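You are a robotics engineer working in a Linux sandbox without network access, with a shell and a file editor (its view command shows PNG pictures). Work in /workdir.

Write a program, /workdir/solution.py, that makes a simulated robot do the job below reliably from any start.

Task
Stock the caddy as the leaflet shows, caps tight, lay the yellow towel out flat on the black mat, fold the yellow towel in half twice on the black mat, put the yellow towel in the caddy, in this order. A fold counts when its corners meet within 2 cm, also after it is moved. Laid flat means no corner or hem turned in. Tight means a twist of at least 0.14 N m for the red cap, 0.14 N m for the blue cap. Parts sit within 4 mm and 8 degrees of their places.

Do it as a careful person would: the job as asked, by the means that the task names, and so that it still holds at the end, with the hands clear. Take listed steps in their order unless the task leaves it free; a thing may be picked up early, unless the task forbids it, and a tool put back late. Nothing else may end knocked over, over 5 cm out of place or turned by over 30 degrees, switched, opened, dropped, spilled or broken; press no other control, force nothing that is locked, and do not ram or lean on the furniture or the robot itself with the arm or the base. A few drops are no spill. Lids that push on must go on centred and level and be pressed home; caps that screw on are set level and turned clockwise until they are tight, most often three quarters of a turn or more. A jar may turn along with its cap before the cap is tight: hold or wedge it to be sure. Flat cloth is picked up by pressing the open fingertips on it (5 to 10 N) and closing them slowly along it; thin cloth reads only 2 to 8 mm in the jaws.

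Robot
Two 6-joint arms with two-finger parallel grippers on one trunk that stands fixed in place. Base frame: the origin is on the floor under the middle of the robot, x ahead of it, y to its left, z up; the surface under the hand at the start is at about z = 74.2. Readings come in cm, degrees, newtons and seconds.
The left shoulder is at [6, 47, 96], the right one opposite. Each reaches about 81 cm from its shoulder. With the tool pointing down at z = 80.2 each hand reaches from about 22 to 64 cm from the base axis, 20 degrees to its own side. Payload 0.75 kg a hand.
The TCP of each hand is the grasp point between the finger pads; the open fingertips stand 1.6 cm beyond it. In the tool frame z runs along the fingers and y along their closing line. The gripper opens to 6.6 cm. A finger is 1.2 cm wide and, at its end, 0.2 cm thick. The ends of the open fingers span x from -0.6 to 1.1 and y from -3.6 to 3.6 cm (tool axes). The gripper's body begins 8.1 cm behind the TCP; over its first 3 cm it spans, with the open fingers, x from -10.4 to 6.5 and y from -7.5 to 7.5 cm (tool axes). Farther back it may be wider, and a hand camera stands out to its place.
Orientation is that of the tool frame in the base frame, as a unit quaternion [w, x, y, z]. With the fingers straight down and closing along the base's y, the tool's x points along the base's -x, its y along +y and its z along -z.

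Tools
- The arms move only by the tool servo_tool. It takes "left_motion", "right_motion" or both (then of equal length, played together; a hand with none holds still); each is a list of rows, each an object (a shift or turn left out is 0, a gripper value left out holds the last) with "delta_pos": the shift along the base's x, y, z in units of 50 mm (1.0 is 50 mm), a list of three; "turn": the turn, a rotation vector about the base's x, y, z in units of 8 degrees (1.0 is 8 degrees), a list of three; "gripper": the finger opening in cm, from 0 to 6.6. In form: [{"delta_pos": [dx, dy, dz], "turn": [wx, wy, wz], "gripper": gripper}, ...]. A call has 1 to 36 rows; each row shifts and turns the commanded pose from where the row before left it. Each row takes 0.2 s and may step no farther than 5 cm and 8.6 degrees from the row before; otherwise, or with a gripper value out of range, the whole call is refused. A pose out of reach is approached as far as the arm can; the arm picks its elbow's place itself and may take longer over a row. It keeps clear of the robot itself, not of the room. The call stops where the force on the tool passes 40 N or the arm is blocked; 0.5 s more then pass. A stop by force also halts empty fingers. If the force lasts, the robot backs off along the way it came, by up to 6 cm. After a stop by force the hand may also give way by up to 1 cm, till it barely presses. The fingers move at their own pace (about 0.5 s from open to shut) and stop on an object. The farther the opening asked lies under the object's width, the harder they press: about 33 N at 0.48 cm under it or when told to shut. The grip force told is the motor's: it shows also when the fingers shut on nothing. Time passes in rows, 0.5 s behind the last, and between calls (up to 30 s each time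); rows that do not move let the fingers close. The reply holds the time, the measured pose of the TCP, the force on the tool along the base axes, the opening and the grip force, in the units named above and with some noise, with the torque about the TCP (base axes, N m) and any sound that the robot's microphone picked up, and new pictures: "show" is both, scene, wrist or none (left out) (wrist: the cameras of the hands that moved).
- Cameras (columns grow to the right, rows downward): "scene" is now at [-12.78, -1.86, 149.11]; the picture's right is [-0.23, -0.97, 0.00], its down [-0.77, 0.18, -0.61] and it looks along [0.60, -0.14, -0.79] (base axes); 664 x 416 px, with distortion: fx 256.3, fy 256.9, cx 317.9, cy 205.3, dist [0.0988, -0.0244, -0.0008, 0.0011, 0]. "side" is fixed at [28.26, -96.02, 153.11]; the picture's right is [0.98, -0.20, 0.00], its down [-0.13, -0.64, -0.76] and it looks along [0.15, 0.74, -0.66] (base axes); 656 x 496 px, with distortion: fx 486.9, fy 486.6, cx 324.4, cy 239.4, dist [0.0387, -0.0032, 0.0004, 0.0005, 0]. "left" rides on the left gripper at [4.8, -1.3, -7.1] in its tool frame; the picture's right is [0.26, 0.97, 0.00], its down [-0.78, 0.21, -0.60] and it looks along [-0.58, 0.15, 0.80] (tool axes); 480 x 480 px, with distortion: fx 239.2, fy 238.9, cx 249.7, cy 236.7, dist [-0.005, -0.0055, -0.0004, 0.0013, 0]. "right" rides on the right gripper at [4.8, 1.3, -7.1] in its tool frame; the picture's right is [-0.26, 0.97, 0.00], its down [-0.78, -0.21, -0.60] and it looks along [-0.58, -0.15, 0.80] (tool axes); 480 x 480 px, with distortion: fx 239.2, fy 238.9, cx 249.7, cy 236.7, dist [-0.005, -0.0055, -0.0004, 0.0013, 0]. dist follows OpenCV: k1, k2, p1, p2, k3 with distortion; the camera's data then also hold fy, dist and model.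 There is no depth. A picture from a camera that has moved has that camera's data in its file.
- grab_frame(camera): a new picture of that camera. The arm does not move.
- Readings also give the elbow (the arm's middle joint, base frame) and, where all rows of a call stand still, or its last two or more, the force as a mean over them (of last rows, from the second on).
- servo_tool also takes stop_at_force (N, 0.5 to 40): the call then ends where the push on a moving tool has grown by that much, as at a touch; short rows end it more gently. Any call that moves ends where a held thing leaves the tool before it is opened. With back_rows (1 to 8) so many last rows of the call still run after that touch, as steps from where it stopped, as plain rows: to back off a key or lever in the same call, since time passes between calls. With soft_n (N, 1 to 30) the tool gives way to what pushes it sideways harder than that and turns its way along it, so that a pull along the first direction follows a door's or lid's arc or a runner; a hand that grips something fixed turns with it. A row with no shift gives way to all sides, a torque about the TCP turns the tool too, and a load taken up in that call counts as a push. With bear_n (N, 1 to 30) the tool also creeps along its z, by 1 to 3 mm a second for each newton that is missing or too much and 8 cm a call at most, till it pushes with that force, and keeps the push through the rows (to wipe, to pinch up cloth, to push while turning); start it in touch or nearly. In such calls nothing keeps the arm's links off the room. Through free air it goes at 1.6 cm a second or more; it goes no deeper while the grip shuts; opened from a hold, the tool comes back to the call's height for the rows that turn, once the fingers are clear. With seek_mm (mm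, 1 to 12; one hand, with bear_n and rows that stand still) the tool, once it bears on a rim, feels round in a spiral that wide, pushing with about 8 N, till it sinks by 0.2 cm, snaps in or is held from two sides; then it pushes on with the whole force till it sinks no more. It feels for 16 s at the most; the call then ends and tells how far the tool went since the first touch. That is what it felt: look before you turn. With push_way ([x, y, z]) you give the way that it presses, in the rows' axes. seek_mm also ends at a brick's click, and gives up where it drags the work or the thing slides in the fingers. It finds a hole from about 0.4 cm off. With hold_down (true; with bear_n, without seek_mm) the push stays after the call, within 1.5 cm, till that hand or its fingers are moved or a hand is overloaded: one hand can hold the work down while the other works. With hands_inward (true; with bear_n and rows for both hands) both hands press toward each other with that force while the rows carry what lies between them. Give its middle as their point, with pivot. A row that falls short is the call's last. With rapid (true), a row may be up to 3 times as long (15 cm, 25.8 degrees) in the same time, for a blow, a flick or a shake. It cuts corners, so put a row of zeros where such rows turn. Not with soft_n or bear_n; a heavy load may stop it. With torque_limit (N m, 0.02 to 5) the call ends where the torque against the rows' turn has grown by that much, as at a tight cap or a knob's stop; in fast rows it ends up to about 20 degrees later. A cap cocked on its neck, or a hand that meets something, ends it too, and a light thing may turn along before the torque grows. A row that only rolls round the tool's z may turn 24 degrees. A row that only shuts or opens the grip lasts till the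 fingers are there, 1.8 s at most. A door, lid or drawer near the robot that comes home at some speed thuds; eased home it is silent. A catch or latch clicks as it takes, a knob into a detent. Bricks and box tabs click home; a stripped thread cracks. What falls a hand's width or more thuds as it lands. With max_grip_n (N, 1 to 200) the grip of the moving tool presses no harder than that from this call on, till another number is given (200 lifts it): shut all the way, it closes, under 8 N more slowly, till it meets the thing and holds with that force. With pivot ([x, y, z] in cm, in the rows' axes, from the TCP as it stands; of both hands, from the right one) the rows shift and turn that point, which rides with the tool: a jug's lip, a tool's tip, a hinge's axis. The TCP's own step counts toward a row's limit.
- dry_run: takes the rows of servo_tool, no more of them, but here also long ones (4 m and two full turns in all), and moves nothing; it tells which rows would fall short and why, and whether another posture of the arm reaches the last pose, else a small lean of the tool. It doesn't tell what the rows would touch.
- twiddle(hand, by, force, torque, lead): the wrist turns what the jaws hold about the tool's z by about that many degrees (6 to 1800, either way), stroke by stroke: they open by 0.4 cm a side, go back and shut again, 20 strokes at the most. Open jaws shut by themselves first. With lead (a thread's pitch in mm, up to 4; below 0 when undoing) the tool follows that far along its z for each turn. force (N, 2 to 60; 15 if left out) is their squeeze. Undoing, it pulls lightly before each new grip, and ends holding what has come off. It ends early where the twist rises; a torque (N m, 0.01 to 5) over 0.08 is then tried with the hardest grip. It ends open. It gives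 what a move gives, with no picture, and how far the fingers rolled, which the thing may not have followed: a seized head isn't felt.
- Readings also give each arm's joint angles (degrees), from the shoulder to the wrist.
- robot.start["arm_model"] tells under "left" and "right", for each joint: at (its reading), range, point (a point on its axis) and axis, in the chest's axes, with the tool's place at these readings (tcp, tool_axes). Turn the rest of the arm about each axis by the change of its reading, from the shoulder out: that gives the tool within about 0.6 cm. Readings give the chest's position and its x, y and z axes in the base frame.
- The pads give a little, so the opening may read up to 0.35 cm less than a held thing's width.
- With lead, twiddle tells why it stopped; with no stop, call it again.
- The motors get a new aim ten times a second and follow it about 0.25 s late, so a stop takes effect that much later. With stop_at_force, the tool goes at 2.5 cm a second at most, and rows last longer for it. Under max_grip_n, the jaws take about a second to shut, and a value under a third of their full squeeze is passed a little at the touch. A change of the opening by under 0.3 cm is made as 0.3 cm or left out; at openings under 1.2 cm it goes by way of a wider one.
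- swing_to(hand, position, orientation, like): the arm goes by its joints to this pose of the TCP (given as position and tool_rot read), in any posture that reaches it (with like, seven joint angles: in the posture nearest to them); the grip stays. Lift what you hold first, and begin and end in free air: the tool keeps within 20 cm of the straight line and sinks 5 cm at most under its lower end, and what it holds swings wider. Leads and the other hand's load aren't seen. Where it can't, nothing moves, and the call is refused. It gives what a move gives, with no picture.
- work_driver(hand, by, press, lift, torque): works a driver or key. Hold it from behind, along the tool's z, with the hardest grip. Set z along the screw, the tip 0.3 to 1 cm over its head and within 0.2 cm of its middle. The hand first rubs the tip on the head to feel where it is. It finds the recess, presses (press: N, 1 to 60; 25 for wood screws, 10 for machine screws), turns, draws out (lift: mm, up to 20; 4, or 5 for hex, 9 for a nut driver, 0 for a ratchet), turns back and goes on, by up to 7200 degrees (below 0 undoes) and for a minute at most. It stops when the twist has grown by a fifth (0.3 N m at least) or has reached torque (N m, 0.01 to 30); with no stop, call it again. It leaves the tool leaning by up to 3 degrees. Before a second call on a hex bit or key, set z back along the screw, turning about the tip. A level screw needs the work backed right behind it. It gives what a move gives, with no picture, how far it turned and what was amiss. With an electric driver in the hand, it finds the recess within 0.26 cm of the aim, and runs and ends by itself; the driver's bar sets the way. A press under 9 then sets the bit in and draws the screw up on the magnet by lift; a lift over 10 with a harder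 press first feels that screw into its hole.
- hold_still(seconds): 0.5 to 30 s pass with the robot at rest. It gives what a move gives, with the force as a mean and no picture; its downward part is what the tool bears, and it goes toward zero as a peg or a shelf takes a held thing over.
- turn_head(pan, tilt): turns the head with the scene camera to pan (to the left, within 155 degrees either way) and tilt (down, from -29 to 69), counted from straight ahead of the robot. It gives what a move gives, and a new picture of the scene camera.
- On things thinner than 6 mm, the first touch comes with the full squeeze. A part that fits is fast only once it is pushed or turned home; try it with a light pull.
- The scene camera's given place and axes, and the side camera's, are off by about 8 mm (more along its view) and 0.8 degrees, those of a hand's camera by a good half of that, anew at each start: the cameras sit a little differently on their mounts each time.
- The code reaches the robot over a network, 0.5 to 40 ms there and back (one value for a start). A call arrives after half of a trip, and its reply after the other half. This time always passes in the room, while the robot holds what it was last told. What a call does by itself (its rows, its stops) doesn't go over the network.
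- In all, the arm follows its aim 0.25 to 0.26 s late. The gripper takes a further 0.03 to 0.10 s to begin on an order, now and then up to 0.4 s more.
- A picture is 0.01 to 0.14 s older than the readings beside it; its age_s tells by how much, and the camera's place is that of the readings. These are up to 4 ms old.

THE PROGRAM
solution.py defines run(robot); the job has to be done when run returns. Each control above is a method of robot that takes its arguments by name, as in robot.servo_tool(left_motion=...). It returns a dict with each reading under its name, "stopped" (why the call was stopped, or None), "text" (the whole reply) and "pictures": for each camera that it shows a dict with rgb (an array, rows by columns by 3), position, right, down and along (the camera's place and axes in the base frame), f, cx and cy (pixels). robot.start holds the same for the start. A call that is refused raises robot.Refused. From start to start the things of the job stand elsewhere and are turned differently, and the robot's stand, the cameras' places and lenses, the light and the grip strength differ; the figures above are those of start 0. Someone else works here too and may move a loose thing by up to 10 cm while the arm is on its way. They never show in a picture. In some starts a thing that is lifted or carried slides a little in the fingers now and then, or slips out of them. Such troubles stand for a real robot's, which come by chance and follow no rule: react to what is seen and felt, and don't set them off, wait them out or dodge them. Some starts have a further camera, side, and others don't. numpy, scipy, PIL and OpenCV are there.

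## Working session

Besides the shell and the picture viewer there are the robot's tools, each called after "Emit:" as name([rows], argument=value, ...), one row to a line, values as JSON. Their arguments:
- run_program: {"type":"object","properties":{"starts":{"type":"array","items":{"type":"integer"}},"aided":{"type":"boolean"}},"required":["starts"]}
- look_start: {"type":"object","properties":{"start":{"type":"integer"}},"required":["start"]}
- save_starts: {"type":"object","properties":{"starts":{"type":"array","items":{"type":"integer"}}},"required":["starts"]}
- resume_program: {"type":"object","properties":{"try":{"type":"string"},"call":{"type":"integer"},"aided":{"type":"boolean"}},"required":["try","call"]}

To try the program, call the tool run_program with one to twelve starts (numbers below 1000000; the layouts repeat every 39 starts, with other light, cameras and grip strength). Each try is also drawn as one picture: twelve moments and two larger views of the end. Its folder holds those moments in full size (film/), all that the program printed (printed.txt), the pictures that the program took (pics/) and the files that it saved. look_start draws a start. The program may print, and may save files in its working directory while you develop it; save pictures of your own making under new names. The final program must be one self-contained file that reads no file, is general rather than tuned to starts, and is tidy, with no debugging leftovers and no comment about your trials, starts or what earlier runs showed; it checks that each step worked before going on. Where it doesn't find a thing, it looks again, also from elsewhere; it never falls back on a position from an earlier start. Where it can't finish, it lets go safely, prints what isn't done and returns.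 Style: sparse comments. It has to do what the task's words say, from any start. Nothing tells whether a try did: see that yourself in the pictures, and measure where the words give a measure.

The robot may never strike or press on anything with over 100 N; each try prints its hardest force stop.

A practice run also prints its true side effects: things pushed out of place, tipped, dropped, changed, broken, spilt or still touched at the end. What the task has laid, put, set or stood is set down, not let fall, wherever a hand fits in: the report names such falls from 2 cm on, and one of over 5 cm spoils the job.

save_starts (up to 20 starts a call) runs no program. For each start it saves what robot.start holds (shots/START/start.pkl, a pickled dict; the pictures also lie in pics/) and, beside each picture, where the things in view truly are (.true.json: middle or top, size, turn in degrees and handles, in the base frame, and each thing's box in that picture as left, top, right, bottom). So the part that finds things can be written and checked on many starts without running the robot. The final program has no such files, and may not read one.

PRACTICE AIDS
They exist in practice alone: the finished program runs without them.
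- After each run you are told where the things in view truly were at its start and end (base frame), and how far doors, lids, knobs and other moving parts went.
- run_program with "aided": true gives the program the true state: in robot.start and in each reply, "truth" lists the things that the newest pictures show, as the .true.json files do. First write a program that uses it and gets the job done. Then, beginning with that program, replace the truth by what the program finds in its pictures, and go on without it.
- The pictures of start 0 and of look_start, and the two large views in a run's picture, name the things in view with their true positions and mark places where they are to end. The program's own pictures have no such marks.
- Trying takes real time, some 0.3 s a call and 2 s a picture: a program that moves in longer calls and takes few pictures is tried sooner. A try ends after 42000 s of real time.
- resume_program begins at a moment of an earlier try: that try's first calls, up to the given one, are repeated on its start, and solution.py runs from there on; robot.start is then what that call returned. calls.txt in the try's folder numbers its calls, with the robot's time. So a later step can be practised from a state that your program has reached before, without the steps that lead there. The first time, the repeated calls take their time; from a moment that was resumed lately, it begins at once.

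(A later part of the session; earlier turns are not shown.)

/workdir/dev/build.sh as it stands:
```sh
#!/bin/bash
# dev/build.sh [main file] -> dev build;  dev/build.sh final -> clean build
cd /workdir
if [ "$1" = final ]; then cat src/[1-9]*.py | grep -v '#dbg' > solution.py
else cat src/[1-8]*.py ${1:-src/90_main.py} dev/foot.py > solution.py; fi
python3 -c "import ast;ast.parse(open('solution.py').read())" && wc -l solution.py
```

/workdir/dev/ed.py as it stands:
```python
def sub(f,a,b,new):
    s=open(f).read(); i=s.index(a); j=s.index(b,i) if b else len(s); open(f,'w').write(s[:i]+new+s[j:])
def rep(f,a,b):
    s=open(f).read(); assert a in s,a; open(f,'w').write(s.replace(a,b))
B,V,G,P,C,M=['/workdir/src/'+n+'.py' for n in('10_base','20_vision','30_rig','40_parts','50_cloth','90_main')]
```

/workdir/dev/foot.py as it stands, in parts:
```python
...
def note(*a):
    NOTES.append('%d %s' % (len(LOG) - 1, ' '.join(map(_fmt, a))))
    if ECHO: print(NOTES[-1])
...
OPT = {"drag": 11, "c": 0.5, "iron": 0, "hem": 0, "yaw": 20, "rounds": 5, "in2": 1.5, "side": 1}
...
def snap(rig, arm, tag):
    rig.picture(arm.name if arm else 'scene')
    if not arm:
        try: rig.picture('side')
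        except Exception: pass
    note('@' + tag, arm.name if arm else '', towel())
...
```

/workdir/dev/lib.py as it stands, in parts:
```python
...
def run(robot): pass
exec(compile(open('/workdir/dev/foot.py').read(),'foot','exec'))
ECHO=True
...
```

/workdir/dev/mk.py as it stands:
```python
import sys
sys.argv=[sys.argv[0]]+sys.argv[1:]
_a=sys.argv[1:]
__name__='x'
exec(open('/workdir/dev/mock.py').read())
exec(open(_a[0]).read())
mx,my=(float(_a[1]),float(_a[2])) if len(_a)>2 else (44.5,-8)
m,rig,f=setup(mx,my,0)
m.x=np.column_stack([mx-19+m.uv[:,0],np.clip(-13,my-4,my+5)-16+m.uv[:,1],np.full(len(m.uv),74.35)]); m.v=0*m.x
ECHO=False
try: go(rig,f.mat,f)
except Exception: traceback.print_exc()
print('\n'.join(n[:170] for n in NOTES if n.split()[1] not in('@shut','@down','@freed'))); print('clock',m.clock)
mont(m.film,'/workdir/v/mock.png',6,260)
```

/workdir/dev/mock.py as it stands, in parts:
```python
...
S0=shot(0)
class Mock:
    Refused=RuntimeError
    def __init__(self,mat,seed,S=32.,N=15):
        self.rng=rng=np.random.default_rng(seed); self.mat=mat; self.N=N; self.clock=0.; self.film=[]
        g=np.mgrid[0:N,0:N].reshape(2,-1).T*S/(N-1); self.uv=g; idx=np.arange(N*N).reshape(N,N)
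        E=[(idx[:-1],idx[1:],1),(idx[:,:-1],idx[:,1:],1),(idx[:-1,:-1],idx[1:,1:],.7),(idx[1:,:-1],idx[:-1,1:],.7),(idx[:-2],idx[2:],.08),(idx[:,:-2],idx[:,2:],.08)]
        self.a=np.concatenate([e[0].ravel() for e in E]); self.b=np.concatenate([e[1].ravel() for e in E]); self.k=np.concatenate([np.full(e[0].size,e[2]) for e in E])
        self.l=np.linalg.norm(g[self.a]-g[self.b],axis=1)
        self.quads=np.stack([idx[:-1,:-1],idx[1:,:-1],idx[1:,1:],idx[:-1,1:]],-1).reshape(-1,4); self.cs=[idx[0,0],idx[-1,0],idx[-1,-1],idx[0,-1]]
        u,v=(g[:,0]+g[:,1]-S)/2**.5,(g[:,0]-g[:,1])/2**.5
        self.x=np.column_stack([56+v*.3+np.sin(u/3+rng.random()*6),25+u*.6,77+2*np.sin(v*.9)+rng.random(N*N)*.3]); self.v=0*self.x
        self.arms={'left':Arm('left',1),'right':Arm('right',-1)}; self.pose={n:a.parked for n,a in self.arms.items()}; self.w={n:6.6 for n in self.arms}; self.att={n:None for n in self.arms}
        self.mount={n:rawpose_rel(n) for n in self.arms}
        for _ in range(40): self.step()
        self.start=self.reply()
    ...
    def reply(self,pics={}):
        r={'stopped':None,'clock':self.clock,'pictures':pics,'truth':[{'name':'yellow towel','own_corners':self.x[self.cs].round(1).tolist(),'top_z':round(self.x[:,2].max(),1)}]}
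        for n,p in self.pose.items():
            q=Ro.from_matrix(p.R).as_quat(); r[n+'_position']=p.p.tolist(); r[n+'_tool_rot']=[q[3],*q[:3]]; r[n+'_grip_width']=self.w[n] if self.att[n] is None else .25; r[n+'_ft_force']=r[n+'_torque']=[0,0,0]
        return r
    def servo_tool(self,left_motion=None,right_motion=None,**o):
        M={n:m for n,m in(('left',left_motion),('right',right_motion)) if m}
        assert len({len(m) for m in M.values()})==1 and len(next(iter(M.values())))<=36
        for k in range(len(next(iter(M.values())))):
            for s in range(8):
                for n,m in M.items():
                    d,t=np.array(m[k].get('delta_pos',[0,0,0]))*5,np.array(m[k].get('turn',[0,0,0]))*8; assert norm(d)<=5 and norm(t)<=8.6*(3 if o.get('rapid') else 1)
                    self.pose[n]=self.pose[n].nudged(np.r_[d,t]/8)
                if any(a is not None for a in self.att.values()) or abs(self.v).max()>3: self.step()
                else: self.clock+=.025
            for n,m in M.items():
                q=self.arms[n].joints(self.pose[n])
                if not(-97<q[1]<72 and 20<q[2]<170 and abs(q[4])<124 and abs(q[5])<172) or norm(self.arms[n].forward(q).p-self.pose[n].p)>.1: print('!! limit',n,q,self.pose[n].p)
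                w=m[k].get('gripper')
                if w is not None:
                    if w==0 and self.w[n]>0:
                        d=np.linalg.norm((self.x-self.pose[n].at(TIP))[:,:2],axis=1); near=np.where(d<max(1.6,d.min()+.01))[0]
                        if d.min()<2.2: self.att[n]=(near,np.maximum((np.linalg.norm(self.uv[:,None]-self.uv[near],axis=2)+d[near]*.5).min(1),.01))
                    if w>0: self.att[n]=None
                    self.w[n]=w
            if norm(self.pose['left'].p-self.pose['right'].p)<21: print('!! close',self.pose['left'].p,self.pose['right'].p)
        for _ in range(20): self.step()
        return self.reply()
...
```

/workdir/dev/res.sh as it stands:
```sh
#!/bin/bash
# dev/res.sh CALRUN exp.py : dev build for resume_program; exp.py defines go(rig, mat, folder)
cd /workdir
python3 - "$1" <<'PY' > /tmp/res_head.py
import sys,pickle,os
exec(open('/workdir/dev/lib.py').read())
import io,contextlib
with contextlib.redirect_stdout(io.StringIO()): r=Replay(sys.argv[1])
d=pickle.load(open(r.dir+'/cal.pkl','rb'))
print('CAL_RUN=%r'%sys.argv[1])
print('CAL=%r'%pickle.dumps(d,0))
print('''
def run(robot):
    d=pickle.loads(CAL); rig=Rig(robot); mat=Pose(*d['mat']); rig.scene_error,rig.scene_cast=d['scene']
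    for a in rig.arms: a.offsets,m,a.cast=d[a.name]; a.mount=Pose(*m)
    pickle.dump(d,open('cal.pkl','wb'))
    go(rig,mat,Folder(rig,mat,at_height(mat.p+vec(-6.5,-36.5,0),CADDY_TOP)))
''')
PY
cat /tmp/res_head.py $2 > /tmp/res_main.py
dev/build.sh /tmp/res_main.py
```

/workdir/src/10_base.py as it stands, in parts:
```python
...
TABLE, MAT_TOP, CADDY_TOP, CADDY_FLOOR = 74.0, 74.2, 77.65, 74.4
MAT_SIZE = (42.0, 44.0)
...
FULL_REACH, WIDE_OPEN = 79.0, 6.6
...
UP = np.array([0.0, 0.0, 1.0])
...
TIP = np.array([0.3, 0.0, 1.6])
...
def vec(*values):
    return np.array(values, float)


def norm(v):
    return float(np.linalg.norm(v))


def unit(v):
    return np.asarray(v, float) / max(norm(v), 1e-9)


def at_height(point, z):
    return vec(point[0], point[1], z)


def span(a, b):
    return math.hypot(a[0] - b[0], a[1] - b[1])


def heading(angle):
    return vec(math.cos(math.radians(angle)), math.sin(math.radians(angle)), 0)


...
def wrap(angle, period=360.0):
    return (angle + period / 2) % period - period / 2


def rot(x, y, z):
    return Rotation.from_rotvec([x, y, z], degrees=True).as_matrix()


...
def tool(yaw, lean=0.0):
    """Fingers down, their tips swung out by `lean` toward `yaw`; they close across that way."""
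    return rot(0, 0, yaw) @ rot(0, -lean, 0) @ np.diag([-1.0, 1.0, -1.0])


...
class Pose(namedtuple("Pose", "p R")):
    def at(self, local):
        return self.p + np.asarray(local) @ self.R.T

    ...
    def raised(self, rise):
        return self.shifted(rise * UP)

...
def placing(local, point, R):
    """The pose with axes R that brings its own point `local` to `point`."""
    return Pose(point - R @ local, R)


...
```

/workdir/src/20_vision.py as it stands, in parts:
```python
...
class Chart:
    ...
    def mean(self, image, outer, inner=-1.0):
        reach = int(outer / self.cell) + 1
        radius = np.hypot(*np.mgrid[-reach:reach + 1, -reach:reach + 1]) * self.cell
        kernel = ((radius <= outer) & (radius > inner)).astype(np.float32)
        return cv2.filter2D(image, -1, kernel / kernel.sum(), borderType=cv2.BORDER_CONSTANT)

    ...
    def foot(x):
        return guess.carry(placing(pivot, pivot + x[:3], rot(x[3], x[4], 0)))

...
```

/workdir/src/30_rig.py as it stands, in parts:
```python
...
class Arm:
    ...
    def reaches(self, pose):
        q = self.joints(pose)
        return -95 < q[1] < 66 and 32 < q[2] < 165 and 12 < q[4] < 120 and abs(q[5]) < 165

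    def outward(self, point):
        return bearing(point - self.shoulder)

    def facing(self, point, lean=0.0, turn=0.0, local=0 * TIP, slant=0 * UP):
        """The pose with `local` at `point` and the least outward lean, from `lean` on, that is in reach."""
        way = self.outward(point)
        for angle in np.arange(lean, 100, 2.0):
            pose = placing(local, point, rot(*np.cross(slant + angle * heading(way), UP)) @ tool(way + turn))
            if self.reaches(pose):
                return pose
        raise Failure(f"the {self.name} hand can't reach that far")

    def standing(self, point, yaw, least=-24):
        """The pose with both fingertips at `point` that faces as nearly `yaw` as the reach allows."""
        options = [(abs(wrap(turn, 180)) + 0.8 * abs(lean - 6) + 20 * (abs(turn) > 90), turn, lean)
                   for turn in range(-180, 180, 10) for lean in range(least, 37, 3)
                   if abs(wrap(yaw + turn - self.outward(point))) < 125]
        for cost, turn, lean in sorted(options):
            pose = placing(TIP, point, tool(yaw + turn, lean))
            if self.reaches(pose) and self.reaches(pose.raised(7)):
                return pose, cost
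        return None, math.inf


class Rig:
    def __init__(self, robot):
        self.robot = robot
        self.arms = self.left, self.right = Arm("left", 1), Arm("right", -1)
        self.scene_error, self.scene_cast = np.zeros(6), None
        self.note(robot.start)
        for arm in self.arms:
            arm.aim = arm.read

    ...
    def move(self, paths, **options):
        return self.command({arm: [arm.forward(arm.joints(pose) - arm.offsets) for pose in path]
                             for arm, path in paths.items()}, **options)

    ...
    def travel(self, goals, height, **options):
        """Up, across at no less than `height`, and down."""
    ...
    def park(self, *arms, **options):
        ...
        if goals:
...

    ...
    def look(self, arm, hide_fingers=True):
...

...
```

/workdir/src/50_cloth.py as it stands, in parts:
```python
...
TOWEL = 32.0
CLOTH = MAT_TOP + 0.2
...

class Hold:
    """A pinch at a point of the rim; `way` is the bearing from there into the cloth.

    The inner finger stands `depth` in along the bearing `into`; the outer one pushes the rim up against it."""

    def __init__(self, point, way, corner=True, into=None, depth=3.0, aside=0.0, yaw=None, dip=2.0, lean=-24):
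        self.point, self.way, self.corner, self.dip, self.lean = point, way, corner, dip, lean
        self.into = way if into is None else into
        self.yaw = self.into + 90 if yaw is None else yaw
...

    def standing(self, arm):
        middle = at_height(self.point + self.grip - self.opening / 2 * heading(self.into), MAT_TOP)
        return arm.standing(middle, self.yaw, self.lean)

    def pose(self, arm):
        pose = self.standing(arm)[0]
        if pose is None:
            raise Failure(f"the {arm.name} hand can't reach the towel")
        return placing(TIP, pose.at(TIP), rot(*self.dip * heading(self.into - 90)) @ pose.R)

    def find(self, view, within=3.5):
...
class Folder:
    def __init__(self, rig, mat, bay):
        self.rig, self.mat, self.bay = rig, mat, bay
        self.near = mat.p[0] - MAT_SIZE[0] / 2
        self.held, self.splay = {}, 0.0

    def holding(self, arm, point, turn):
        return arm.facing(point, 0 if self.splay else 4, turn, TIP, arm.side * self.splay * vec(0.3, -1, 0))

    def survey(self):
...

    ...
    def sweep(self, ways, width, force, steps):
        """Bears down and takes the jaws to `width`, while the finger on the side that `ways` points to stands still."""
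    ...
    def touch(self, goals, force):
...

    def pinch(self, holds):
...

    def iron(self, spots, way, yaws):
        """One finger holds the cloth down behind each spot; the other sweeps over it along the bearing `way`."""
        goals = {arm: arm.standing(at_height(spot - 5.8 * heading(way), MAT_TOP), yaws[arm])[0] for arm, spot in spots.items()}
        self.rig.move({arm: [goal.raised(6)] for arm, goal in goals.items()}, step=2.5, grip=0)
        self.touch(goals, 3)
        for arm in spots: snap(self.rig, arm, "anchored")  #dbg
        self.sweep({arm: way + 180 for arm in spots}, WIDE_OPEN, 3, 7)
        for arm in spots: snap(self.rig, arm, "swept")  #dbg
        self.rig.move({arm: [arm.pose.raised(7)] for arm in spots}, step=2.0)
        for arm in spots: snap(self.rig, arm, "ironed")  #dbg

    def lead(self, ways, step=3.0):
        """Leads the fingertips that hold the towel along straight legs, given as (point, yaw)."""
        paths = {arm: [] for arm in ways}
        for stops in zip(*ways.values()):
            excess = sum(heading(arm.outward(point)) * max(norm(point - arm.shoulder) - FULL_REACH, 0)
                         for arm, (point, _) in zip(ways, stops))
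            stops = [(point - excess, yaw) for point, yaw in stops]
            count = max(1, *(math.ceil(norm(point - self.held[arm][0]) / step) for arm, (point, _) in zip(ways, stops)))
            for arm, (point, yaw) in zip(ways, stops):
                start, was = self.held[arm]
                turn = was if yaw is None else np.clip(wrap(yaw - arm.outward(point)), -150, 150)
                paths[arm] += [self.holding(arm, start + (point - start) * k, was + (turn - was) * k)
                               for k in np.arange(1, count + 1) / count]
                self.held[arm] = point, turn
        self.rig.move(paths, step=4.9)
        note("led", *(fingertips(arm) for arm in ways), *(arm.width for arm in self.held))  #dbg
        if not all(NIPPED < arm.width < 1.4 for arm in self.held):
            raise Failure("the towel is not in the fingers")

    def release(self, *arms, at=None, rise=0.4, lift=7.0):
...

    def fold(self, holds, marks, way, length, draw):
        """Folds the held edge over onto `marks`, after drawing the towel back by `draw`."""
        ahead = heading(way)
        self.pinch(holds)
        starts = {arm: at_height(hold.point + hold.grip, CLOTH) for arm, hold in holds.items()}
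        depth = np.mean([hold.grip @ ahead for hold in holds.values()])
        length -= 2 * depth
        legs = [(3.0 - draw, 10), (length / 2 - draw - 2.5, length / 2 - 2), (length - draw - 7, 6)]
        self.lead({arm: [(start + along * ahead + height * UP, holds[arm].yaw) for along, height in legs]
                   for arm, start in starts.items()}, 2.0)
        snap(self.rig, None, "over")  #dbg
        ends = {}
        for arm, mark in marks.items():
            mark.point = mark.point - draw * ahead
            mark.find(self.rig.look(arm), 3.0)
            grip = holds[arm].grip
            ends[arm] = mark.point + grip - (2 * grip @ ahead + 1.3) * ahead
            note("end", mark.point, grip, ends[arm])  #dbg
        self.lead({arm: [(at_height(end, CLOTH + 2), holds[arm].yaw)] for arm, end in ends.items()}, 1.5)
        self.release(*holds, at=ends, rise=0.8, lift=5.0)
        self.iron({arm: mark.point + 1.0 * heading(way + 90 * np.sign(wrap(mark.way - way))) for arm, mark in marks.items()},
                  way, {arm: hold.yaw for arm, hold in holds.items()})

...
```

```bash
cd /workdir; cp src/50_cloth.py dev/cloth_v4.py; cat > /tmp/p.py <<'E'
exec(open('/workdir/dev/ed.py').read())
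rep(G,'''local=0 * TIP, slant=0 * UP):
        """The pose with `local` at `point` and the least outward lean, from `lean` on, that is in reach."""
        way = self.outward(point)
        for angle in np.arange(lean, 100, 2.0):
            pose = placing(local, point, rot(*np.cross(slant + angle * heading(way), UP)) @ tool(way + turn))''',
'''local=0 * TIP, slant=0 * UP, toward=None):
        """The pose with `local` at `point` and the least lean, from `lean` on, that is in reach."""
        way = self.outward(point)
        for angle in np.arange(lean, 100, 2.0):
            tilt = slant + angle * heading(way if toward is None else toward)
            pose = placing(local, point, rot(*np.cross(tilt, UP)) @ tool(way + turn))''')
rep(G,'self.outward(point))) < 125]','self.outward(point))) < 140]')
rep(C,'''        return placing(TIP, pose.at(TIP), rot(*self.dip * heading(self.into - 90)) @ pose.R)
''','''        return dipped(pose, self.into, self.dip)
''')
rep(C,'''class Hold:''','''def dipped(pose, way, angle):
    """Tilts the hand so that its finger toward the bearing `way` stands higher than the other."""
    return placing(TIP, pose.at(TIP), rot(*angle * heading(way - 90)) @ pose.R)


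class Hold:''')
rep(C,'self.held, self.splay = {}, 0.0','self.held, self.slants = {}, {}')
rep(C,'''        return arm.facing(point, 0 if self.splay else 4, turn, TIP, arm.side * self.splay * vec(0.3, -1, 0))''',
'''        return arm.facing(point, 0, turn, TIP, *self.slants.get(arm, ()))''')
sub(C,'    def iron(self','    def lead(self','''    def iron(self, spots, way):
        """One finger holds the cloth down behind each spot; the other sweeps over it along the bearing `way`."""
        goals = {arm: dipped(arm.standing(at_height(spot - 5.8 * heading(way), MAT_TOP), way - 90 * arm.side)[0], way, OPT["irondip"])
                 for arm, spot in spots.items()}
        self.rig.travel({arm: goal.raised(5) for arm, goal in goals.items()}, 82, grip=0)
        self.touch(goals, 3)
        for arm in spots: snap(self.rig, arm, "anchored")  #dbg
        self.sweep({arm: way + 180 for arm in spots}, WIDE_OPEN, 3, 7)
        for arm in spots: snap(self.rig, arm, "swept")  #dbg
        self.rig.move({arm: [arm.pose.raised(7)] for arm in spots}, step=2.0)
        for arm in spots: snap(self.rig, arm, "ironed")  #dbg

''')
sub(C,'    def fold(self',None,'''    def flip(self, holds, marks, way, length, draw):
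        """Draws the towel back by `draw`, and takes the held edge over onto `marks`."""
        ahead = heading(way)
        starts = {arm: at_height(hold.point + hold.grip, CLOTH) for arm, hold in holds.items()}
        length -= 2 * np.mean([hold.grip @ ahead for hold in holds.values()])
        legs = [(1.0 - draw, 8), (length / 2 - draw - 3.5, length / 2 - 2), (length - draw - 7, 6)]
        self.lead({arm: [(start + along * ahead + height * UP, holds[arm].yaw) for along, height in legs]
                   for arm, start in starts.items()}, 2.0)
        snap(self.rig, None, "over")  #dbg
        ends = {}
        for arm, mark in marks.items():
            mark.point = mark.point - draw * ahead
            mark.find(self.rig.look(arm), 3.0)
            grip = holds[arm].grip
            ends[arm] = mark.point + grip - (2 * grip @ ahead + 1.3) * ahead - 0.3 * unit(grip - grip @ ahead * ahead)
            note("end", mark.point, grip, ends[arm])  #dbg
        self.lead({arm: [(at_height(end, CLOTH + 2), holds[arm].yaw)] for arm, end in ends.items()}, 1.5)
        self.release(*holds, at=ends, rise=0.8, lift=5.0)
        return {arm: mark.point + 1.0 * heading(way + 90 * np.sign(wrap(mark.way - way))) for arm, mark in marks.items()}

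    def fold_once(self, corners, ahead):
        left, right = self.rig.arms
        holds = {arm: Hold(corner, ahead - 45 * arm.side, True, ahead, 1.8, 1.1 * heading(ahead - 90 * arm.side), ahead - 90 * arm.side)
                 for arm, corner in ((left, corners[3]), (right, corners[0]))}
        marks = {left: Hold(corners[2], ahead - 135), right: Hold(corners[1], ahead + 135)}
        self.pinch(holds)
        self.iron(self.flip(holds, marks, ahead, span(corners[0], corners[1]), np.mean(corners, 0)[0] - self.near - 3), ahead)

    def fold_again(self, corners, ahead):
        """The hands work close together here, so they lean away from each other."""
        left, right = self.rig.arms
        way = ahead - 90
        holds = {right: Hold(corners[2], ahead - 135, True, way, 2.5, -1.6 * heading(ahead), ahead, 3),
                 left: Hold(corners[3], ahead - 45, True, way, 2.2, 1.2 * heading(ahead), ahead, 3, 33)}
        marks = {right: Hold(corners[1], ahead + 135), left: Hold(corners[0], ahead + 45)}
        self.slants = {left: (vec(33, 0, 0), None), right: (vec(-12, 0, 0), 90)}
        self.pinch({right: holds[right]})
        self.lead({right: [self.held[right][:1] + (ahead,)]})
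        self.pinch({left: holds[left]})
        spine = min(self.mat.p[1] + MAT_SIZE[1] / 2 - 2, 1.5)
        spots = self.flip(holds, marks, way, span(corners[1], corners[2]), spine - np.mean(corners, 0)[1])
        self.slants = {}
        self.rig.park(left)
        for spot in spots.values():
            self.iron({right: spot}, way)

    def stow(self, corners, ahead):
        """Takes the towel by its last fold, turns it round and draws it over the caddy's rim."""
        arm = self.rig.right
        self.pinch({arm: Hold(0.6 * corners[2] + 0.4 * corners[3], ahead - 90, False, depth=3.6, yaw=ahead + 180, dip=6)})
        across, floor = vec(0, 1, 0), at_height(self.bay, CADDY_FLOOR) - vec(1.6, 0, 0)
        start = at_height(self.held[arm][0], CLOTH) + 4 * across
        self.lead({arm: [(start + 9 * UP, None), (start + 20 * UP, None), (start + 20 * UP, 0), (start + 17 * UP, 0)]})
        snap(self.rig, None, "hang")  #dbg
        self.lead({arm: [(floor + 13 * across + 8 * UP, 0), (floor + 7 * across + 8 * UP, 0)]}, 2.0)
        snap(self.rig, None, "rim")  #dbg
        self.lead({arm: [(floor - 3 * across + 6 * UP, 0), (floor - 6.5 * across + 2.5 * UP, 0)]}, 1.5)
        snap(self.rig, None, "laid")  #dbg
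        self.release(arm, rise=1.0)
        self.survey()

''')
rep('/workdir/dev/foot.py','OPT = {','OPT = {"irondip": 2.5, ')
E
python3 /tmp/p.py
cat > dev/e8.py <<'E'
def go(rig, mat, f):
    f.fold_once(*f.survey().corners())
    corners, ahead = f.survey().corners()
    note("half", vec(*(span(corners[k - 1], corners[k]) for k in range(4))), ahead, *corners)
    f.fold_again(corners, ahead)
    corners, ahead = f.survey().corners()
    note("quarter", vec(*(span(corners[k - 1], corners[k]) for k in range(4))), ahead, *corners)
    rig.travel({rig.right: rig.right.facing(vec(38, -14, 88))}, 90); snap(rig, rig.right, 'end')
    f.stow(corners, ahead)
E
cat >> dev/mock.py <<'E'
E
python3 - <<'E'
s=open('/workdir/dev/mock.py').read()
s=s.replace("""            if norm(self.pose['left'].p-self.pose['right'].p)<21: print('!! close',self.pose['left'].p,self.pose['right'].p)
""","""            g=gap(self.pose['left'],self.pose['right'])
            if g<self.gap[0]: self.gap=(g,self.pose['left'].p,self.pose['right'].p)
""").replace("self.film=[]","self.film=[]; self.gap=(99,)")
s=s.replace("class Mock:","""def _hand():
    P=[[x,y,z] for x in np.linspace(-10.4,7,18) for y in np.linspace(-7.5,7.5,16) for z in(-8.1,-9.5,-11.1,-13) if x in(-10.4,7) or abs(y)==7.5 or z==-8.1]
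    P+=[[5*np.cos(a),5*np.sin(a),z] for a in np.linspace(0,6.2,20) for z in np.arange(-24,-12,2.)]
    P+=[[x,y,z] for z in np.arange(-8,1.7,1.) for x in(-1,1) for y in(-3.5,0,3.5)]
    return np.array(P)
HANDP=_hand()
from scipy.spatial import cKDTree
def gap(a,b):
    return 99 if norm(a.p-b.p)>35 else cKDTree(a.at(HANDP)).query(b.at(HANDP))[0].min()
class Mock:""")
s=s.replace("r[n+'_ft_force']=r","r[n+'_finger_force']=0; r[n+'_ft_force']=r")
open('/workdir/dev/mock.py','w').write(s)
s=open('/workdir/dev/mk.py').read()
s=s.replace("print('clock',m.clock)","print('clock',m.clock,'gap',m.gap)").replace("('@shut','@down','@freed')","('@shut','@down','@freed','@anchored','@swept','@ironed','pressed','sweep','open','grip','led')")
open('/workdir/dev/mk.py','w').write(s)
E
dev/build.sh; (python3 dev/mk.py dev/e8.py 49.5 -8 | grep -v '^[0-9]* \(find\|end\)' > /tmp/a &) ; python3 dev/mk.py dev/e8.py 49.5 -23; sleep 5; cat /tmp/a
```

```text
1377 solution.py
!! limit left [-52.45  68.37  18.73  -3.52  84.25  37.83] [43.45 -3.73 83.33]
1 @survey 1076.69 open None top 74.4 own [[30.5,-34.0,74.4],[62.5,-34.0,74.4],[62.5,-2.0,74.4],[30.5,-2.0,74.4]]
3 find [30.55 -2.00 74.40] [0.30 0.00 0.00] -1.21 96.26
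4 find [30.50 -33.95 74.40] [0.00 0.30 0.00] -1.21 96.26
15 @over  open None top 81.6 own [[36.1,-32.9,79.0],[45.6,-33.8,74.4],[45.7,-2.4,74.4],[36.8,-3.0,79.0]]
16 find [45.77 -2.35 74.40] [-2.10 -0.10 0.00] -0.00 93.26
16 end [45.77 -2.35 74.40] [1.96 -1.02 0.00] [42.52 -3.07 74.40]
17 find [45.62 -33.80 74.40] [-2.00 0.20 0.00] -1.04 93.82
17 end [45.62 -33.80 74.40] [1.80 1.10 0.00] [42.53 -33.00 74.40]
43 @survey 396.44 open None top 77.5 own [[42.9,-33.8,74.4],[38.4,-34.1,74.4],[43.6,-3.7,74.4],[36.6,-5.1,74.4]]
43 half [32.50 12.75 32.75 8.63] -8.13 [31.75 -32.75 74.40] [44.25 -35.25 74.40] [48.25 -2.75 74.40] [39.75 -1.25 74.40]
45 find [47.35 -3.05 74.40] [-0.90 -0.30 0.00] -3.91 99.72
56 find [38.15 -3.35 74.40] [-1.60 -2.10 0.00] 17.05 121.33
clock 62.29999999999753 gap (np.float64(0.0918765913472814), array([38.48, -3.63, 76.7 ]), array([45.8 , -5.83, 79.99]))
1 @survey 1076.75 open None top 74.4 own [[30.5,-28.0,74.4],[62.5,-28.0,74.4],[62.5,4.0,74.4],[30.5,4.0,74.4]]
15 @over  open None top 81.6 own [[36.4,-26.9,79.0],[45.8,-27.7,74.4],[45.8,3.8,74.4],[37.2,2.9,78.6]]
41 @survey 475.25 open None top 77.1 own [[41.4,-29.4,74.4],[41.9,-28.0,74.4],[43.8,3.8,74.9],[42.4,3.2,74.4]]
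41 half [33.25 11.10 33.81 12.54] -3.09 [34.25 -29.00 74.40] [45.25 -30.50 74.40] [47.25 3.25 74.40] [34.75 4.25 74.40]
clock 60.499999999997634 gap (np.float64(1.1916492835534178), array([35.57,  2.17, 76.2 ]), array([45.9 , -0.72, 79.51]))Traceback (most recent call last):
  File "/workdir/dev/mk.py", line 11, in <module>
    try: go(rig,f.mat,f)
         ~~^^^^^^^^^^^^^
  File "<string>", line 5, in go
  File "/workdir/src/50_cloth.py", line 395, in fold_again
    spots = self.flip(holds, marks, way, span(corners[1], corners[2]), spine - np.mean(corners, 0)[1])
  File "/workdir/src/50_cloth.py", line 361, in flip
    self.lead({arm: [(start + along * ahead + height * UP, holds[arm].yaw) for along, height in legs]
    ~~~~~~~~~^^^^^^^^^^^^^^^^^^^^^^^^^^^^^^^^^^^^^^^^^^^^^^^^^^^^^^^^^^^^^^^^^^^^^^^^^^^^^^^^^^^^^^^^
               for arm, start in starts.items()}, 2.0)
               ^^^^^^^^^^^^^^^^^^^^^^^^^^^^^^^^^^^^^^^
  File "/workdir/src/50_cloth.py", line 196, in lead
    paths[arm] += [self.holding(arm, start + (point - start) * k, was + (turn - was) * k)
                   ~~~~~~~~~~~~^^^^^^^^^^^^^^^^^^^^^^^^^^^^^^^^^^^^^^^^^^^^^^^^^^^^^^^^^^
  File "/workdir/src/50_cloth.py", line 109, in holding
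    return arm.facing(point, 0, turn, TIP, *self.slants.get(arm, ()))
           ~~~~~~~~~~^^^^^^^^^^^^^^^^^^^^^^^^^^^^^^^^^^^^^^^^^^^^^^^^
  File "/workdir/src/30_rig.py", line 54, in facing
    raise Failure(f"the {self.name} hand can't reach that far")
x.Failure: the right hand can't reach that far
Traceback (most recent call last):
  File "/workdir/dev/mk.py", line 11, in <module>
    try: go(rig,f.mat,f)
         ~~^^^^^^^^^^^^^
  File "<string>", line 5, in go
  File "/workdir/src/50_cloth.py", line 395, in fold_again
    spots = self.flip(holds, marks, way, span(corners[1], corners[2]), spine - np.mean(corners, 0)[1])
  File "/workdir/src/50_cloth.py", line 361, in flip
    self.lead({arm: [(start + along * ahead + height * UP, holds[arm].yaw) for along, height in legs]
    ~~~~~~~~~^^^^^^^^^^^^^^^^^^^^^^^^^^^^^^^^^^^^^^^^^^^^^^^^^^^^^^^^^^^^^^^^^^^^^^^^^^^^^^^^^^^^^^^^
  File "/workdir/src/50_cloth.py", line 196, in lead
    paths[arm] += [self.holding(arm, start + (point - start) * k, was + (turn - was) * k)
                   ~~~~~~~~~~~~^^^^^^^^^^^^^^^^^^^^^^^^^^^^^^^^^^^^^^^^^^^^^^^^^^^^^^^^^^
  File "/workdir/src/50_cloth.py", line 109, in holding
    return arm.facing(point, 0, turn, TIP, *self.slants.get(arm, ()))
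           ~~~~~~~~~~^^^^^^^^^^^^^^^^^^^^^^^^^^^^^^^^^^^^^^^^^^^^^^^^
  File "/workdir/src/30_rig.py", line 54, in facing
    raise Failure(f"the {self.name} hand can't reach that far")
x.Failure: the right hand can't reach that far
```

```bash
cd /workdir; cat > /tmp/p.py <<'E'
exec(open('/workdir/dev/ed.py').read())
sub(C,'    def flip(self','        snap(self.rig, None, "over")','''    def flip(self, holds, marks, way, spine):
        """Draws the towel back till its middle is at `spine`, and takes the held edge over onto `marks`."""
        ahead = heading(way)
        starts = {arm: at_height(hold.point + hold.grip, CLOTH) for arm, hold in holds.items()}
        draw = (np.mean([one.point for one in [*holds.values(), *marks.values()]], 0) - spine) @ ahead
        legs = [(-5, 17), (-3.5, 12), (TOWEL / 2 - 9.5, 6)]
        self.lead({arm: [(start + ((spine - start) @ ahead + along) * ahead + height * UP, holds[arm].yaw) for along, height in legs]
                   for arm, start in starts.items()}, 2.0)
''')
rep(C,'span(corners[0], corners[1]), np.mean(corners, 0)[0] - self.near - 3)','vec(self.near + 3, np.mean(corners, 0)[1], CLOTH))')
rep(C,'''        spine = min(self.mat.p[1] + MAT_SIZE[1] / 2 - 2, 1.5)
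        spots = self.flip(holds, marks, way, span(corners[1], corners[2]), spine - np.mean(corners, 0)[1])''',
'''        spots = self.flip(holds, marks, way, vec(np.mean(corners, 0)[0], min(self.mat.p[1] + MAT_SIZE[1] / 2 - 2.5, 0), CLOTH))''')
E
python3 /tmp/p.py
cat > /tmp/e.py <<'E'
def go(rig, mat, f):
    y0=np.clip(-17,my-5,my+5)
    m.x=np.column_stack([f.near+3+abs(m.uv[:,0]-16),y0-16+m.uv[:,1],74.35+.2*(m.uv[:,0]<16)])
    f.fold_again(*f.survey().corners())
    print(m.gap)
    m.x=np.column_stack([f.near+3+abs(m.uv[:,0]-16),min(my+19.5,0)-abs(m.uv[:,1]-16),74.35+.2*(m.uv[:,0]<16)])
    f.stow(*f.survey().corners())
E
dev/build.sh; (python3 dev/mk.py /tmp/e.py 49.5 -8 > /tmp/a &) ; python3 dev/mk.py /tmp/e.py 49.5 -23; sleep 5; cat /tmp/a
```

```text
1376 solution.py
(np.float64(1.4300822319385995), array([35.29, -4.17, 76.57]), array([46.07, -5.33, 78.89]))
!! limit right [  50.58   48.58   32.61   -0.77   98.48 -178.75] [41.89 -3.75 96.  ]
!! limit right [ 50.59  48.45  32.84  -0.85  98.25 173.08] [41.92 -3.76 96.  ]
1 @survey 561.06 open None top 74.6 own [[47.5,-34.0,74.6],[47.5,-34.0,74.4],[47.5,-2.0,74.4],[47.5,-2.0,74.6]]
3 find [47.50 -2.00 74.40] [-0.50 0.00 0.00] -0.07 93.36
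14 find [34.20 -1.25 74.40] [2.70 0.50 0.00] -2.26 97.66
24 @over  open None top 82.6 own [[49.3,-18.3,74.4],[50.4,-18.1,74.4],[46.5,-8.5,77.4],[46.6,-8.3,77.5]]
25 find [48.55 -18.27 74.40] [0.80 1.60 0.00] 10.77 73.34
25 end [48.55 -18.27 74.40] [-1.79 -2.72 0.00] [47.06 -14.25 74.40]
26 find [34.75 -18.82 74.40] [3.50 0.80 0.00] -5.24 111.41
26 end [34.75 -18.82 74.40] [1.51 -2.53 0.00] [35.96 -15.00 74.40]
60 @survey 268.50 open None top 77.2 own [[47.5,-19.5,74.4],[47.5,-19.5,74.4],[47.5,-19.5,74.4],[47.5,-19.5,74.4]]
62 find [42.30 -3.70 74.40] [0.00 0.10 0.00] -2.23 182.22
72 @hang  open None top 92.1 own [[42.7,-2.0,78.9],[41.8,-2.1,78.8],[42.4,-3.1,78.8],[40.4,-2.5,78.8]]
74 @rim  open None top 82.7 own [[46.3,-47.6,74.4],[44.2,-45.5,74.4],[45.6,-46.1,74.4],[45.8,-46.1,74.4]]
76 @laid  open None top 77.8 own [[46.1,-55.6,74.4],[44.0,-54.2,74.4],[45.4,-54.6,74.4],[45.9,-54.4,74.4]]
84 @survey 154.62 open None top 78.9 own [[46.1,-55.7,74.4],[44.0,-54.2,74.4],[45.5,-54.8,74.4],[45.9,-54.4,74.4]]
clock 98.90000000000536 gap (np.float64(1.4300822319385995), array([35.29, -4.17, 76.57]), array([46.07, -5.33, 78.89]))
(np.float64(2.0274572428358417), array([35.02,  0.95, 76.54]), array([46.37, -0.62, 79.09]))
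!! limit right [  52.92   67.52   19.9    -0.27   98.76 -111.04] [40.93 -0.93 83.45]
!! limit right [  53.07   68.43   18.71   -0.72   99.28 -118.89] [40.93 -0.93 83.13]
!! limit right [  53.23   69.12   17.98   -1.19   99.51 -126.74] [40.93 -0.93 82.8 ]
!! limit right [  53.23   69.12   17.98   -1.19   99.51 -126.74] [40.93 -0.93 82.8 ]
!! limit right [  53.23   69.12   17.98   -1.19   99.51 -126.74] [40.93 -0.93 82.8 ]
!! limit right [  52.85   70.45   17.88   -0.42   98.86 -126.92] [40.99 -1.06 81.47]
!! limit right [  52.46   72.36   16.63    0.35   98.8  -127.12] [41.05 -1.19 80.14]
!! limit right [  52.08   76.32   11.27    1.11  100.82 -127.29] [41.1  -1.32 78.81]
!! limit right [  52.44   77.83   11.27    1.11   98.95 -127.32] [40.92 -0.97 77.19]
!! limit right [  52.08   78.68   11.27    1.1    98.46 -127.34] [41.13 -1.28 76.31]
!! limit right [  52.08   78.68   11.27    1.1    98.46 -127.34] [41.13 -1.28 76.31]
!! limit right [  52.08   78.68   11.27    1.1    98.46 -127.34] [41.13 -1.28 76.31]
!! limit right [  52.08   78.68   11.27    1.1    98.46 -127.34] [41.13 -1.28 76.31]
!! limit right [  52.08   78.68   11.27    1.1    98.46 -127.34] [41.13 -1.28 76.31]
1 @survey 560.31 open None top 74.6 own [[47.5,-29.0,74.6],[47.5,-29.0,74.4],[47.5,3.0,74.4],[47.5,3.0,74.6]]
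3 find [47.45 3.05 74.40] [-0.30 -0.20 0.00] 0.34 93.08
14 find [33.90 3.25 74.40] [2.40 0.00 0.00] -13.48 106.17
24 @over  open None top 81.6 own [[47.7,-16.7,74.4],[46.6,-16.9,74.4],[45.9,-4.6,77.6],[46.0,-4.0,78.1]]
25 find [47.65 -16.66 74.40] [-0.10 -0.40 0.00] 2.10 97.66
25 end [47.65 -16.66 74.40] [-1.45 -2.63 0.00] [46.50 -12.74 74.40]
26 find [34.15 -16.31 74.40] [2.90 -0.30 0.00] -0.43 126.57
26 end [34.15 -16.31 74.40] [1.52 -2.56 0.00] [35.37 -12.45 74.40]
60 @survey 289.94 open None top 74.4 own [[47.5,-16.0,74.4],[47.5,-16.0,74.4],[47.5,-16.0,74.4],[47.5,-16.0,74.4]]
62 find [41.15 0.05 74.40] [0.00 -0.20 0.00] -0.17 183.16
72 @hang  open None top 91.2 own [[41.7,-2.3,78.2],[41.3,-2.9,78.2],[43.4,-0.9,78.2],[43.7,-0.1,78.3]]
74 @rim  open None top 82.4 own [[43.2,-28.6,74.4],[42.9,-28.9,74.4],[42.7,-28.6,74.4],[44.1,-30.0,74.4]]
76 @laid  open None top 78.0 own [[44.8,-38.2,74.4],[43.5,-37.9,74.4],[43.0,-37.7,74.4],[42.1,-37.7,74.4]]
84 @survey 179.06 open None top 78.1 own [[44.8,-38.2,74.4],[43.5,-37.9,74.4],[43.0,-37.7,74.4],[42.1,-37.7,74.4]]
clock 99.90000000000559 gap (np.float64(2.0274572428358417), array([35.02,  0.95, 76.54]), array([46.37, -0.62, 79.09]))
```

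```bash
cd /workdir; cat > /tmp/p.py <<'E'
exec(open('/workdir/dev/ed.py').read())
sub(G,'    def standing(self','class Rig','''    def standing(self, point, yaw, least=-24, into=0.0, dip=0.0):
        """The pose with both fingertips at `point` that faces as nearly `yaw` as the reach allows, and its cost.

        It is tilted by `dip`, so that the finger toward the bearing `into` stands higher than the other."""
        options = [(abs(wrap(turn, 180)) + 0.8 * abs(lean - 6) + 20 * (abs(turn) > 90), turn, lean)
                   for turn in range(-180, 180, 10) for lean in range(least, 37, 3)
                   if abs(wrap(yaw + turn - self.outward(point))) < 140]
        for cost, turn, lean in sorted(options):
            pose = placing(TIP, point, rot(*dip * heading(into - 90)) @ tool(yaw + turn, lean))
            if self.reaches(pose) and self.reaches(pose.raised(7)):
                return pose, cost
        return None, math.inf


''')
sub(C,'def dipped(','class Hold:','')
rep(C,'return dipped(pose, self.into, self.dip)','return pose')
rep(C,'arm.standing(middle, self.yaw, self.lean)','arm.standing(middle, self.yaw, self.lean, self.into, self.dip)')
rep(C,'dipped(arm.standing(at_height(spot - 5.8 * heading(way), MAT_TOP), way - 90 * arm.side)[0], way, OPT["irondip"])','arm.standing(at_height(spot - 5.8 * heading(way), MAT_TOP), way - 90 * arm.side, into=way, dip=OPT["irondip"])[0]')
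sub(C,'            count = max(1, *(math.ceil(norm(point - self.held','                paths[arm] += [self','''            turns = {arm: self.held[arm][1] if yaw is None else np.clip(wrap(yaw - arm.outward(point)), -150, 150)
                     for arm, (point, yaw) in zip(ways, stops)}
            count = max(1, *(math.ceil(max(norm(point - self.held[arm][0]) / step, abs(turns[arm] - self.held[arm][1]) / 40))
                             for arm, (point, _) in zip(ways, stops)))
            for arm, (point, _) in zip(ways, stops):
                (start, was), turn = self.held[arm], turns[arm]
''')
E
python3 /tmp/p.py; dev/build.sh;  python3 dev/mk.py /tmp/e.py 49.5 -8 | head -8; dev/res.sh 010_start10 dev/e8.py
```

```text
1375 solution.py
(np.float64(2.977849577071118), array([ 33.61, -12.75,  85.98]), array([ 46.19, -12.5 ,  81.84]))
1 @survey 560.31 open None top 74.6 own [[47.5,-29.0,74.6],[47.5,-29.0,74.4],[47.5,3.0,74.4],[47.5,3.0,74.6]]
3 find [47.45 3.05 74.40] [-0.30 -0.20 0.00] 0.22 92.89
14 find [32.70 3.25 74.40] [1.20 0.00 0.00] 2.61 99.91
24 @over  open None top 80.7 own [[46.4,-16.3,74.4],[45.3,-15.7,74.4],[47.8,-4.1,78.3],[47.4,-4.4,77.8]]
25 find [46.35 -16.26 74.40] [-1.40 0.00 0.00] -4.28 93.08
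25 end [46.35 -16.26 74.40] [-1.27 -2.32 0.00] [45.38 -12.64 74.40]
26 find [33.05 -16.71 74.40] [1.80 -0.70 0.00] 18.18 83.07
1385 solution.py
```

Emit:
resume_program(try="010_start10", call=362, aided=true)

```text
start 10: the program ran to its end; ended at 638 s after 132 calls; force stops 0; side effects: none; picture: runs/020_start10/film.png
truly, at the start (base frame, cm): red sample bottle middle [35.8, 30.6, 78.3], turned -122.0 degrees; blue sample bottle middle [26.2, 40.3, 78.3], turned 93.0 degrees; red cap middle [39.5, 40.9, 74.8], turned 38.0 degrees; blue cap middle [34.9, 22.8, 74.8], turned 152.0 degrees; yellow towel middle [56.1, 29.8, 76.0], its own corners [[50.7, 27.7, 74.1], [54.9, 18.0, 74.1], [56.7, 20.4, 75.0], [50.5, 41.0, 74.1]], 20% lying open; black mat top [44.5, -8.0, 74.2], turned -90.0 degrees; caddy top [38.0, -44.5, 74.4], turned -90.0 degrees
truly, at the end (base frame, cm): red sample bottle middle [52.7, -38.7, 78.7], turned 128.0 degrees; blue sample bottle middle [52.7, -50.3, 78.7], turned -71.0 degrees; red cap middle [52.7, -38.7, 82.8], turned -138.0 degrees; blue cap middle [52.7, -50.3, 82.9], turned 39.0 degrees; yellow towel middle [37.7, -44.9, 75.7], its own corners [[43.7, -54.4, 74.5], [30.9, -41.0, 75.0], [32.0, -34.9, 75.7], [29.9, -36.2, 75.0]], 24% lying open; black mat top [44.5, -8.0, 74.2], turned -90.0 degrees; caddy top [38.1, -44.5, 74.4], turned -90.0 degrees; caddy middle [41.6, -44.5, 75.8], turned -90.0 degrees
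```

```bash
cd /workdir; cut -c1-170 runs/020_start10/notes.txt | grep -v '@[a-z]* left\|@anch\|@shut\|@down'
```

```text
1 @survey 1071.62 open 0.97 top 75.8 own [[56.9,5.1,74.9],[24.9,4.1,74.3],[27.3,-27.5,74.4],[57.3,-27.0,74.9]]
3 find [25.55 3.80 74.40] [-0.20 -0.20 0.00] 0.38 101.96
4 find [27.30 -27.45 74.40] [-0.20 -0.20 0.00] 3.94 118.99
9 pressed [-0.05 0.13 -0.14] [-0.04 -0.04 -0.21] [26.05 2.56 74.34] [27.80 -26.30 74.41]
10 sweep 0.22 0.26 anchor slid [-0.56 -0.32 0.06] [-0.40 0.19 0.05] 
13 grip [1.85 -1.24 0.00] 0.22 4.30
13 grip [1.85 1.15 0.00] 0.26 6.40
14 led [32.88 3.08 79.75] [33.04 -26.47 80.20] 0.22 0.26
16 @over  open 0.53 top 81.7 own [[43.8,3.4,74.7],[32.3,3.9,79.6],[32.7,-27.5,80.3],[43.4,-28.3,74.9]]
17 find [44.89 2.70 74.40] [1.80 -1.30 0.00] -2.53 98.97
17 end [44.89 2.70 74.40] [1.85 -1.24 0.00] [41.74 1.76 74.40]
18 find [44.09 -28.70 74.40] [1.50 -1.20 0.00] 1.33 106.17
18 end [44.09 -28.70 74.40] [1.85 1.15 0.00] [40.94 -27.85 74.40]
19 led [41.23 1.89 75.62] [40.48 -27.83 76.07] 0.26 0.26
26 open [-0.21 0.03 -0.24] [-0.14 -0.03 -0.14]
29 @freed right open 0.48 top 76.2 own [[43.7,3.5,74.9],[41.0,2.2,75.2],[41.9,-28.5,76.2],[43.6,-28.6,74.6]]
34 pressed [-0.02 0.07 -0.39] [-0.02 -0.05 -0.39] [39.12 1.63 74.59] [38.30 -27.66 74.59]
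37 sweep 6.59 6.59 anchor slid [-0.41 -0.97 0.07] [0.02 0.46 0.18] 
39 @swept right open 0.49 top 75.9 own [[43.8,3.4,74.6],[45.2,2.1,74.9],[43.8,-28.5,75.5],[43.5,-28.8,74.3]]
42 @ironed right open 0.49 top 76.0 own [[43.8,3.5,74.5],[44.7,1.8,75.7],[43.7,-28.5,75.5],[43.5,-28.8,74.3]]
44 @survey 547.50 open 0.49 top 76.0 own [[43.8,3.5,74.5],[44.7,1.8,75.7],[43.7,-28.5,75.5],[43.5,-28.8,74.3]]
44 half [33.02 16.25 31.27 16.12] -2.39 [28.75 -29.00 74.40] [45.00 -29.25 74.40] [46.00 2.00 74.40] [30.00 4.00 74.40]
46 find [46.10 1.80 74.40] [0.10 -0.20 0.00] -11.38 128.06
51 pressed [-0.23 -0.21 -0.63] [44.70 1.30 74.83]
52 sweep 0.30 anchor slid [-0.20 0.24 0.01] 
54 grip [-1.47 -2.20 0.00] 0.26 5.40
55 led [44.21 -0.47 74.79] 0.26
57 find [30.70 3.90 74.40] [0.70 -0.10 0.00] -3.86 100.37
62 pressed [-0.21 0.26 -0.48] [32.08 2.93 74.68]
63 sweep 0.30 anchor slid [0.78 0.10 0.10] 
65 grip [1.32 -2.52 0.00] 0.18 30.20
66 led [44.49 -6.86 79.13] [31.72 -5.75 79.77] 0.26 0.18
68 @over  open 0.34 top 81.3 own [[29.4,4.6,74.3],[44.9,-6.6,79.3],[42.7,-19.8,75.6],[42.5,-19.9,74.3]]
69 find [42.85 -17.44 74.40] [-2.70 -1.30 0.00] 45.83 193.45
69 end [42.85 -17.44 74.40] [-1.47 -2.20 0.00] [41.92 -13.85 74.40]
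70 find [30.00 -16.19 74.40] [0.70 -0.30 0.00] -9.27 135.92
70 end [30.00 -16.19 74.40] [1.32 -2.52 0.00] [31.27 -12.48 74.40]
71 led [41.67 -13.56 74.85] [31.39 -12.30 75.93] 0.26 0.18
77 open [0.16 -0.32 -0.17] [-0.10 -0.22 0.26]
79 @freed right open 0.29 top 77.7 own [[29.1,-1.3,76.6],[43.6,-14.3,74.9],[41.9,-21.1,75.3],[42.5,-19.9,74.4]]
86 pressed [0.08 0.05 -0.53] [42.00 -11.66 74.73]
88 sweep 6.59 anchor slid [-0.12 0.66 0.08] 
89 @swept right open 0.29 top 77.5 own [[29.0,-1.2,76.5],[43.4,-14.3,74.9],[42.5,-20.6,75.0],[42.5,-19.9,74.3]]
91 @ironed right open 0.29 top 77.5 own [[29.1,-1.2,76.5],[43.6,-14.6,74.6],[42.3,-20.6,75.3],[42.5,-19.9,74.3]]
96 pressed [-0.26 -0.34 -0.62] [31.50 -10.08 74.82]
98 sweep 6.59 anchor slid [-0.33 0.80 -0.04] 
99 @swept right open 0.28 top 78.2 own [[29.0,-3.1,77.5],[43.8,-14.7,74.5],[42.4,-20.7,75.3],[42.5,-19.9,74.3]]
101 @ironed right open 0.28 top 78.2 own [[29.1,-3.1,77.2],[43.8,-14.7,74.5],[42.4,-20.7,75.3],[42.5,-19.9,74.3]]
103 @survey 311.62 open 0.28 top 78.2 own [[29.1,-3.1,77.2],[43.8,-14.7,74.5],[42.4,-20.7,75.3],[42.5,-19.9,74.3]]
103 quarter [16.59 16.55 17.15 17.02] -4.29 [27.00 -19.75 74.40] [43.50 -21.00 74.40] [45.75 -4.00 74.40] [28.75 -3.25 74.40]
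105 @end right open 0.28 top 78.2 own [[29.1,-3.1,77.2],[43.8,-14.7,74.5],[42.4,-20.7,75.3],[42.5,-19.9,74.3]]
107 find [39.05 -2.40 74.40] [0.10 1.30 0.00] 2.32 179.14
112 pressed [-0.14 -0.03 -0.49] [39.09 -3.71 74.69]
113 sweep 0.59 anchor slid [-0.83 0.68 -0.07] 
115 grip [-0.12 -3.55 0.00] 0.55 3.60
116 led [37.29 -1.60 89.17] 0.33
118 @hang  open 0.11 top 91.7 own [[45.7,-4.3,89.0],[30.0,1.4,78.8],[32.2,-1.7,74.3],[30.0,-2.3,74.3]]
119 led [36.41 -37.48 81.52] 0.33
121 @rim  open 0.21 top 84.2 own [[44.0,-40.2,79.1],[31.4,-29.2,74.8],[31.1,-22.8,74.6],[29.2,-24.6,74.7]]
122 led [36.67 -50.86 76.70] 0.33
124 @laid  open 0.23 top 79.3 own [[44.3,-53.6,74.5],[30.8,-40.9,75.0],[31.4,-34.7,75.6],[29.4,-35.9,75.0]]
128 open [0.19 -0.19 0.16]
130 @freed right open 0.24 top 78.7 own [[43.7,-54.4,74.5],[30.9,-41.0,75.0],[32.0,-34.9,75.7],[29.9,-36.2,75.0]]
132 @survey 250.31 open 0.24 top 78.7 own [[43.7,-54.4,74.5],[30.9,-41.0,75.0],[32.0,-34.9,75.7],[29.9,-36.2,75.0]]
```

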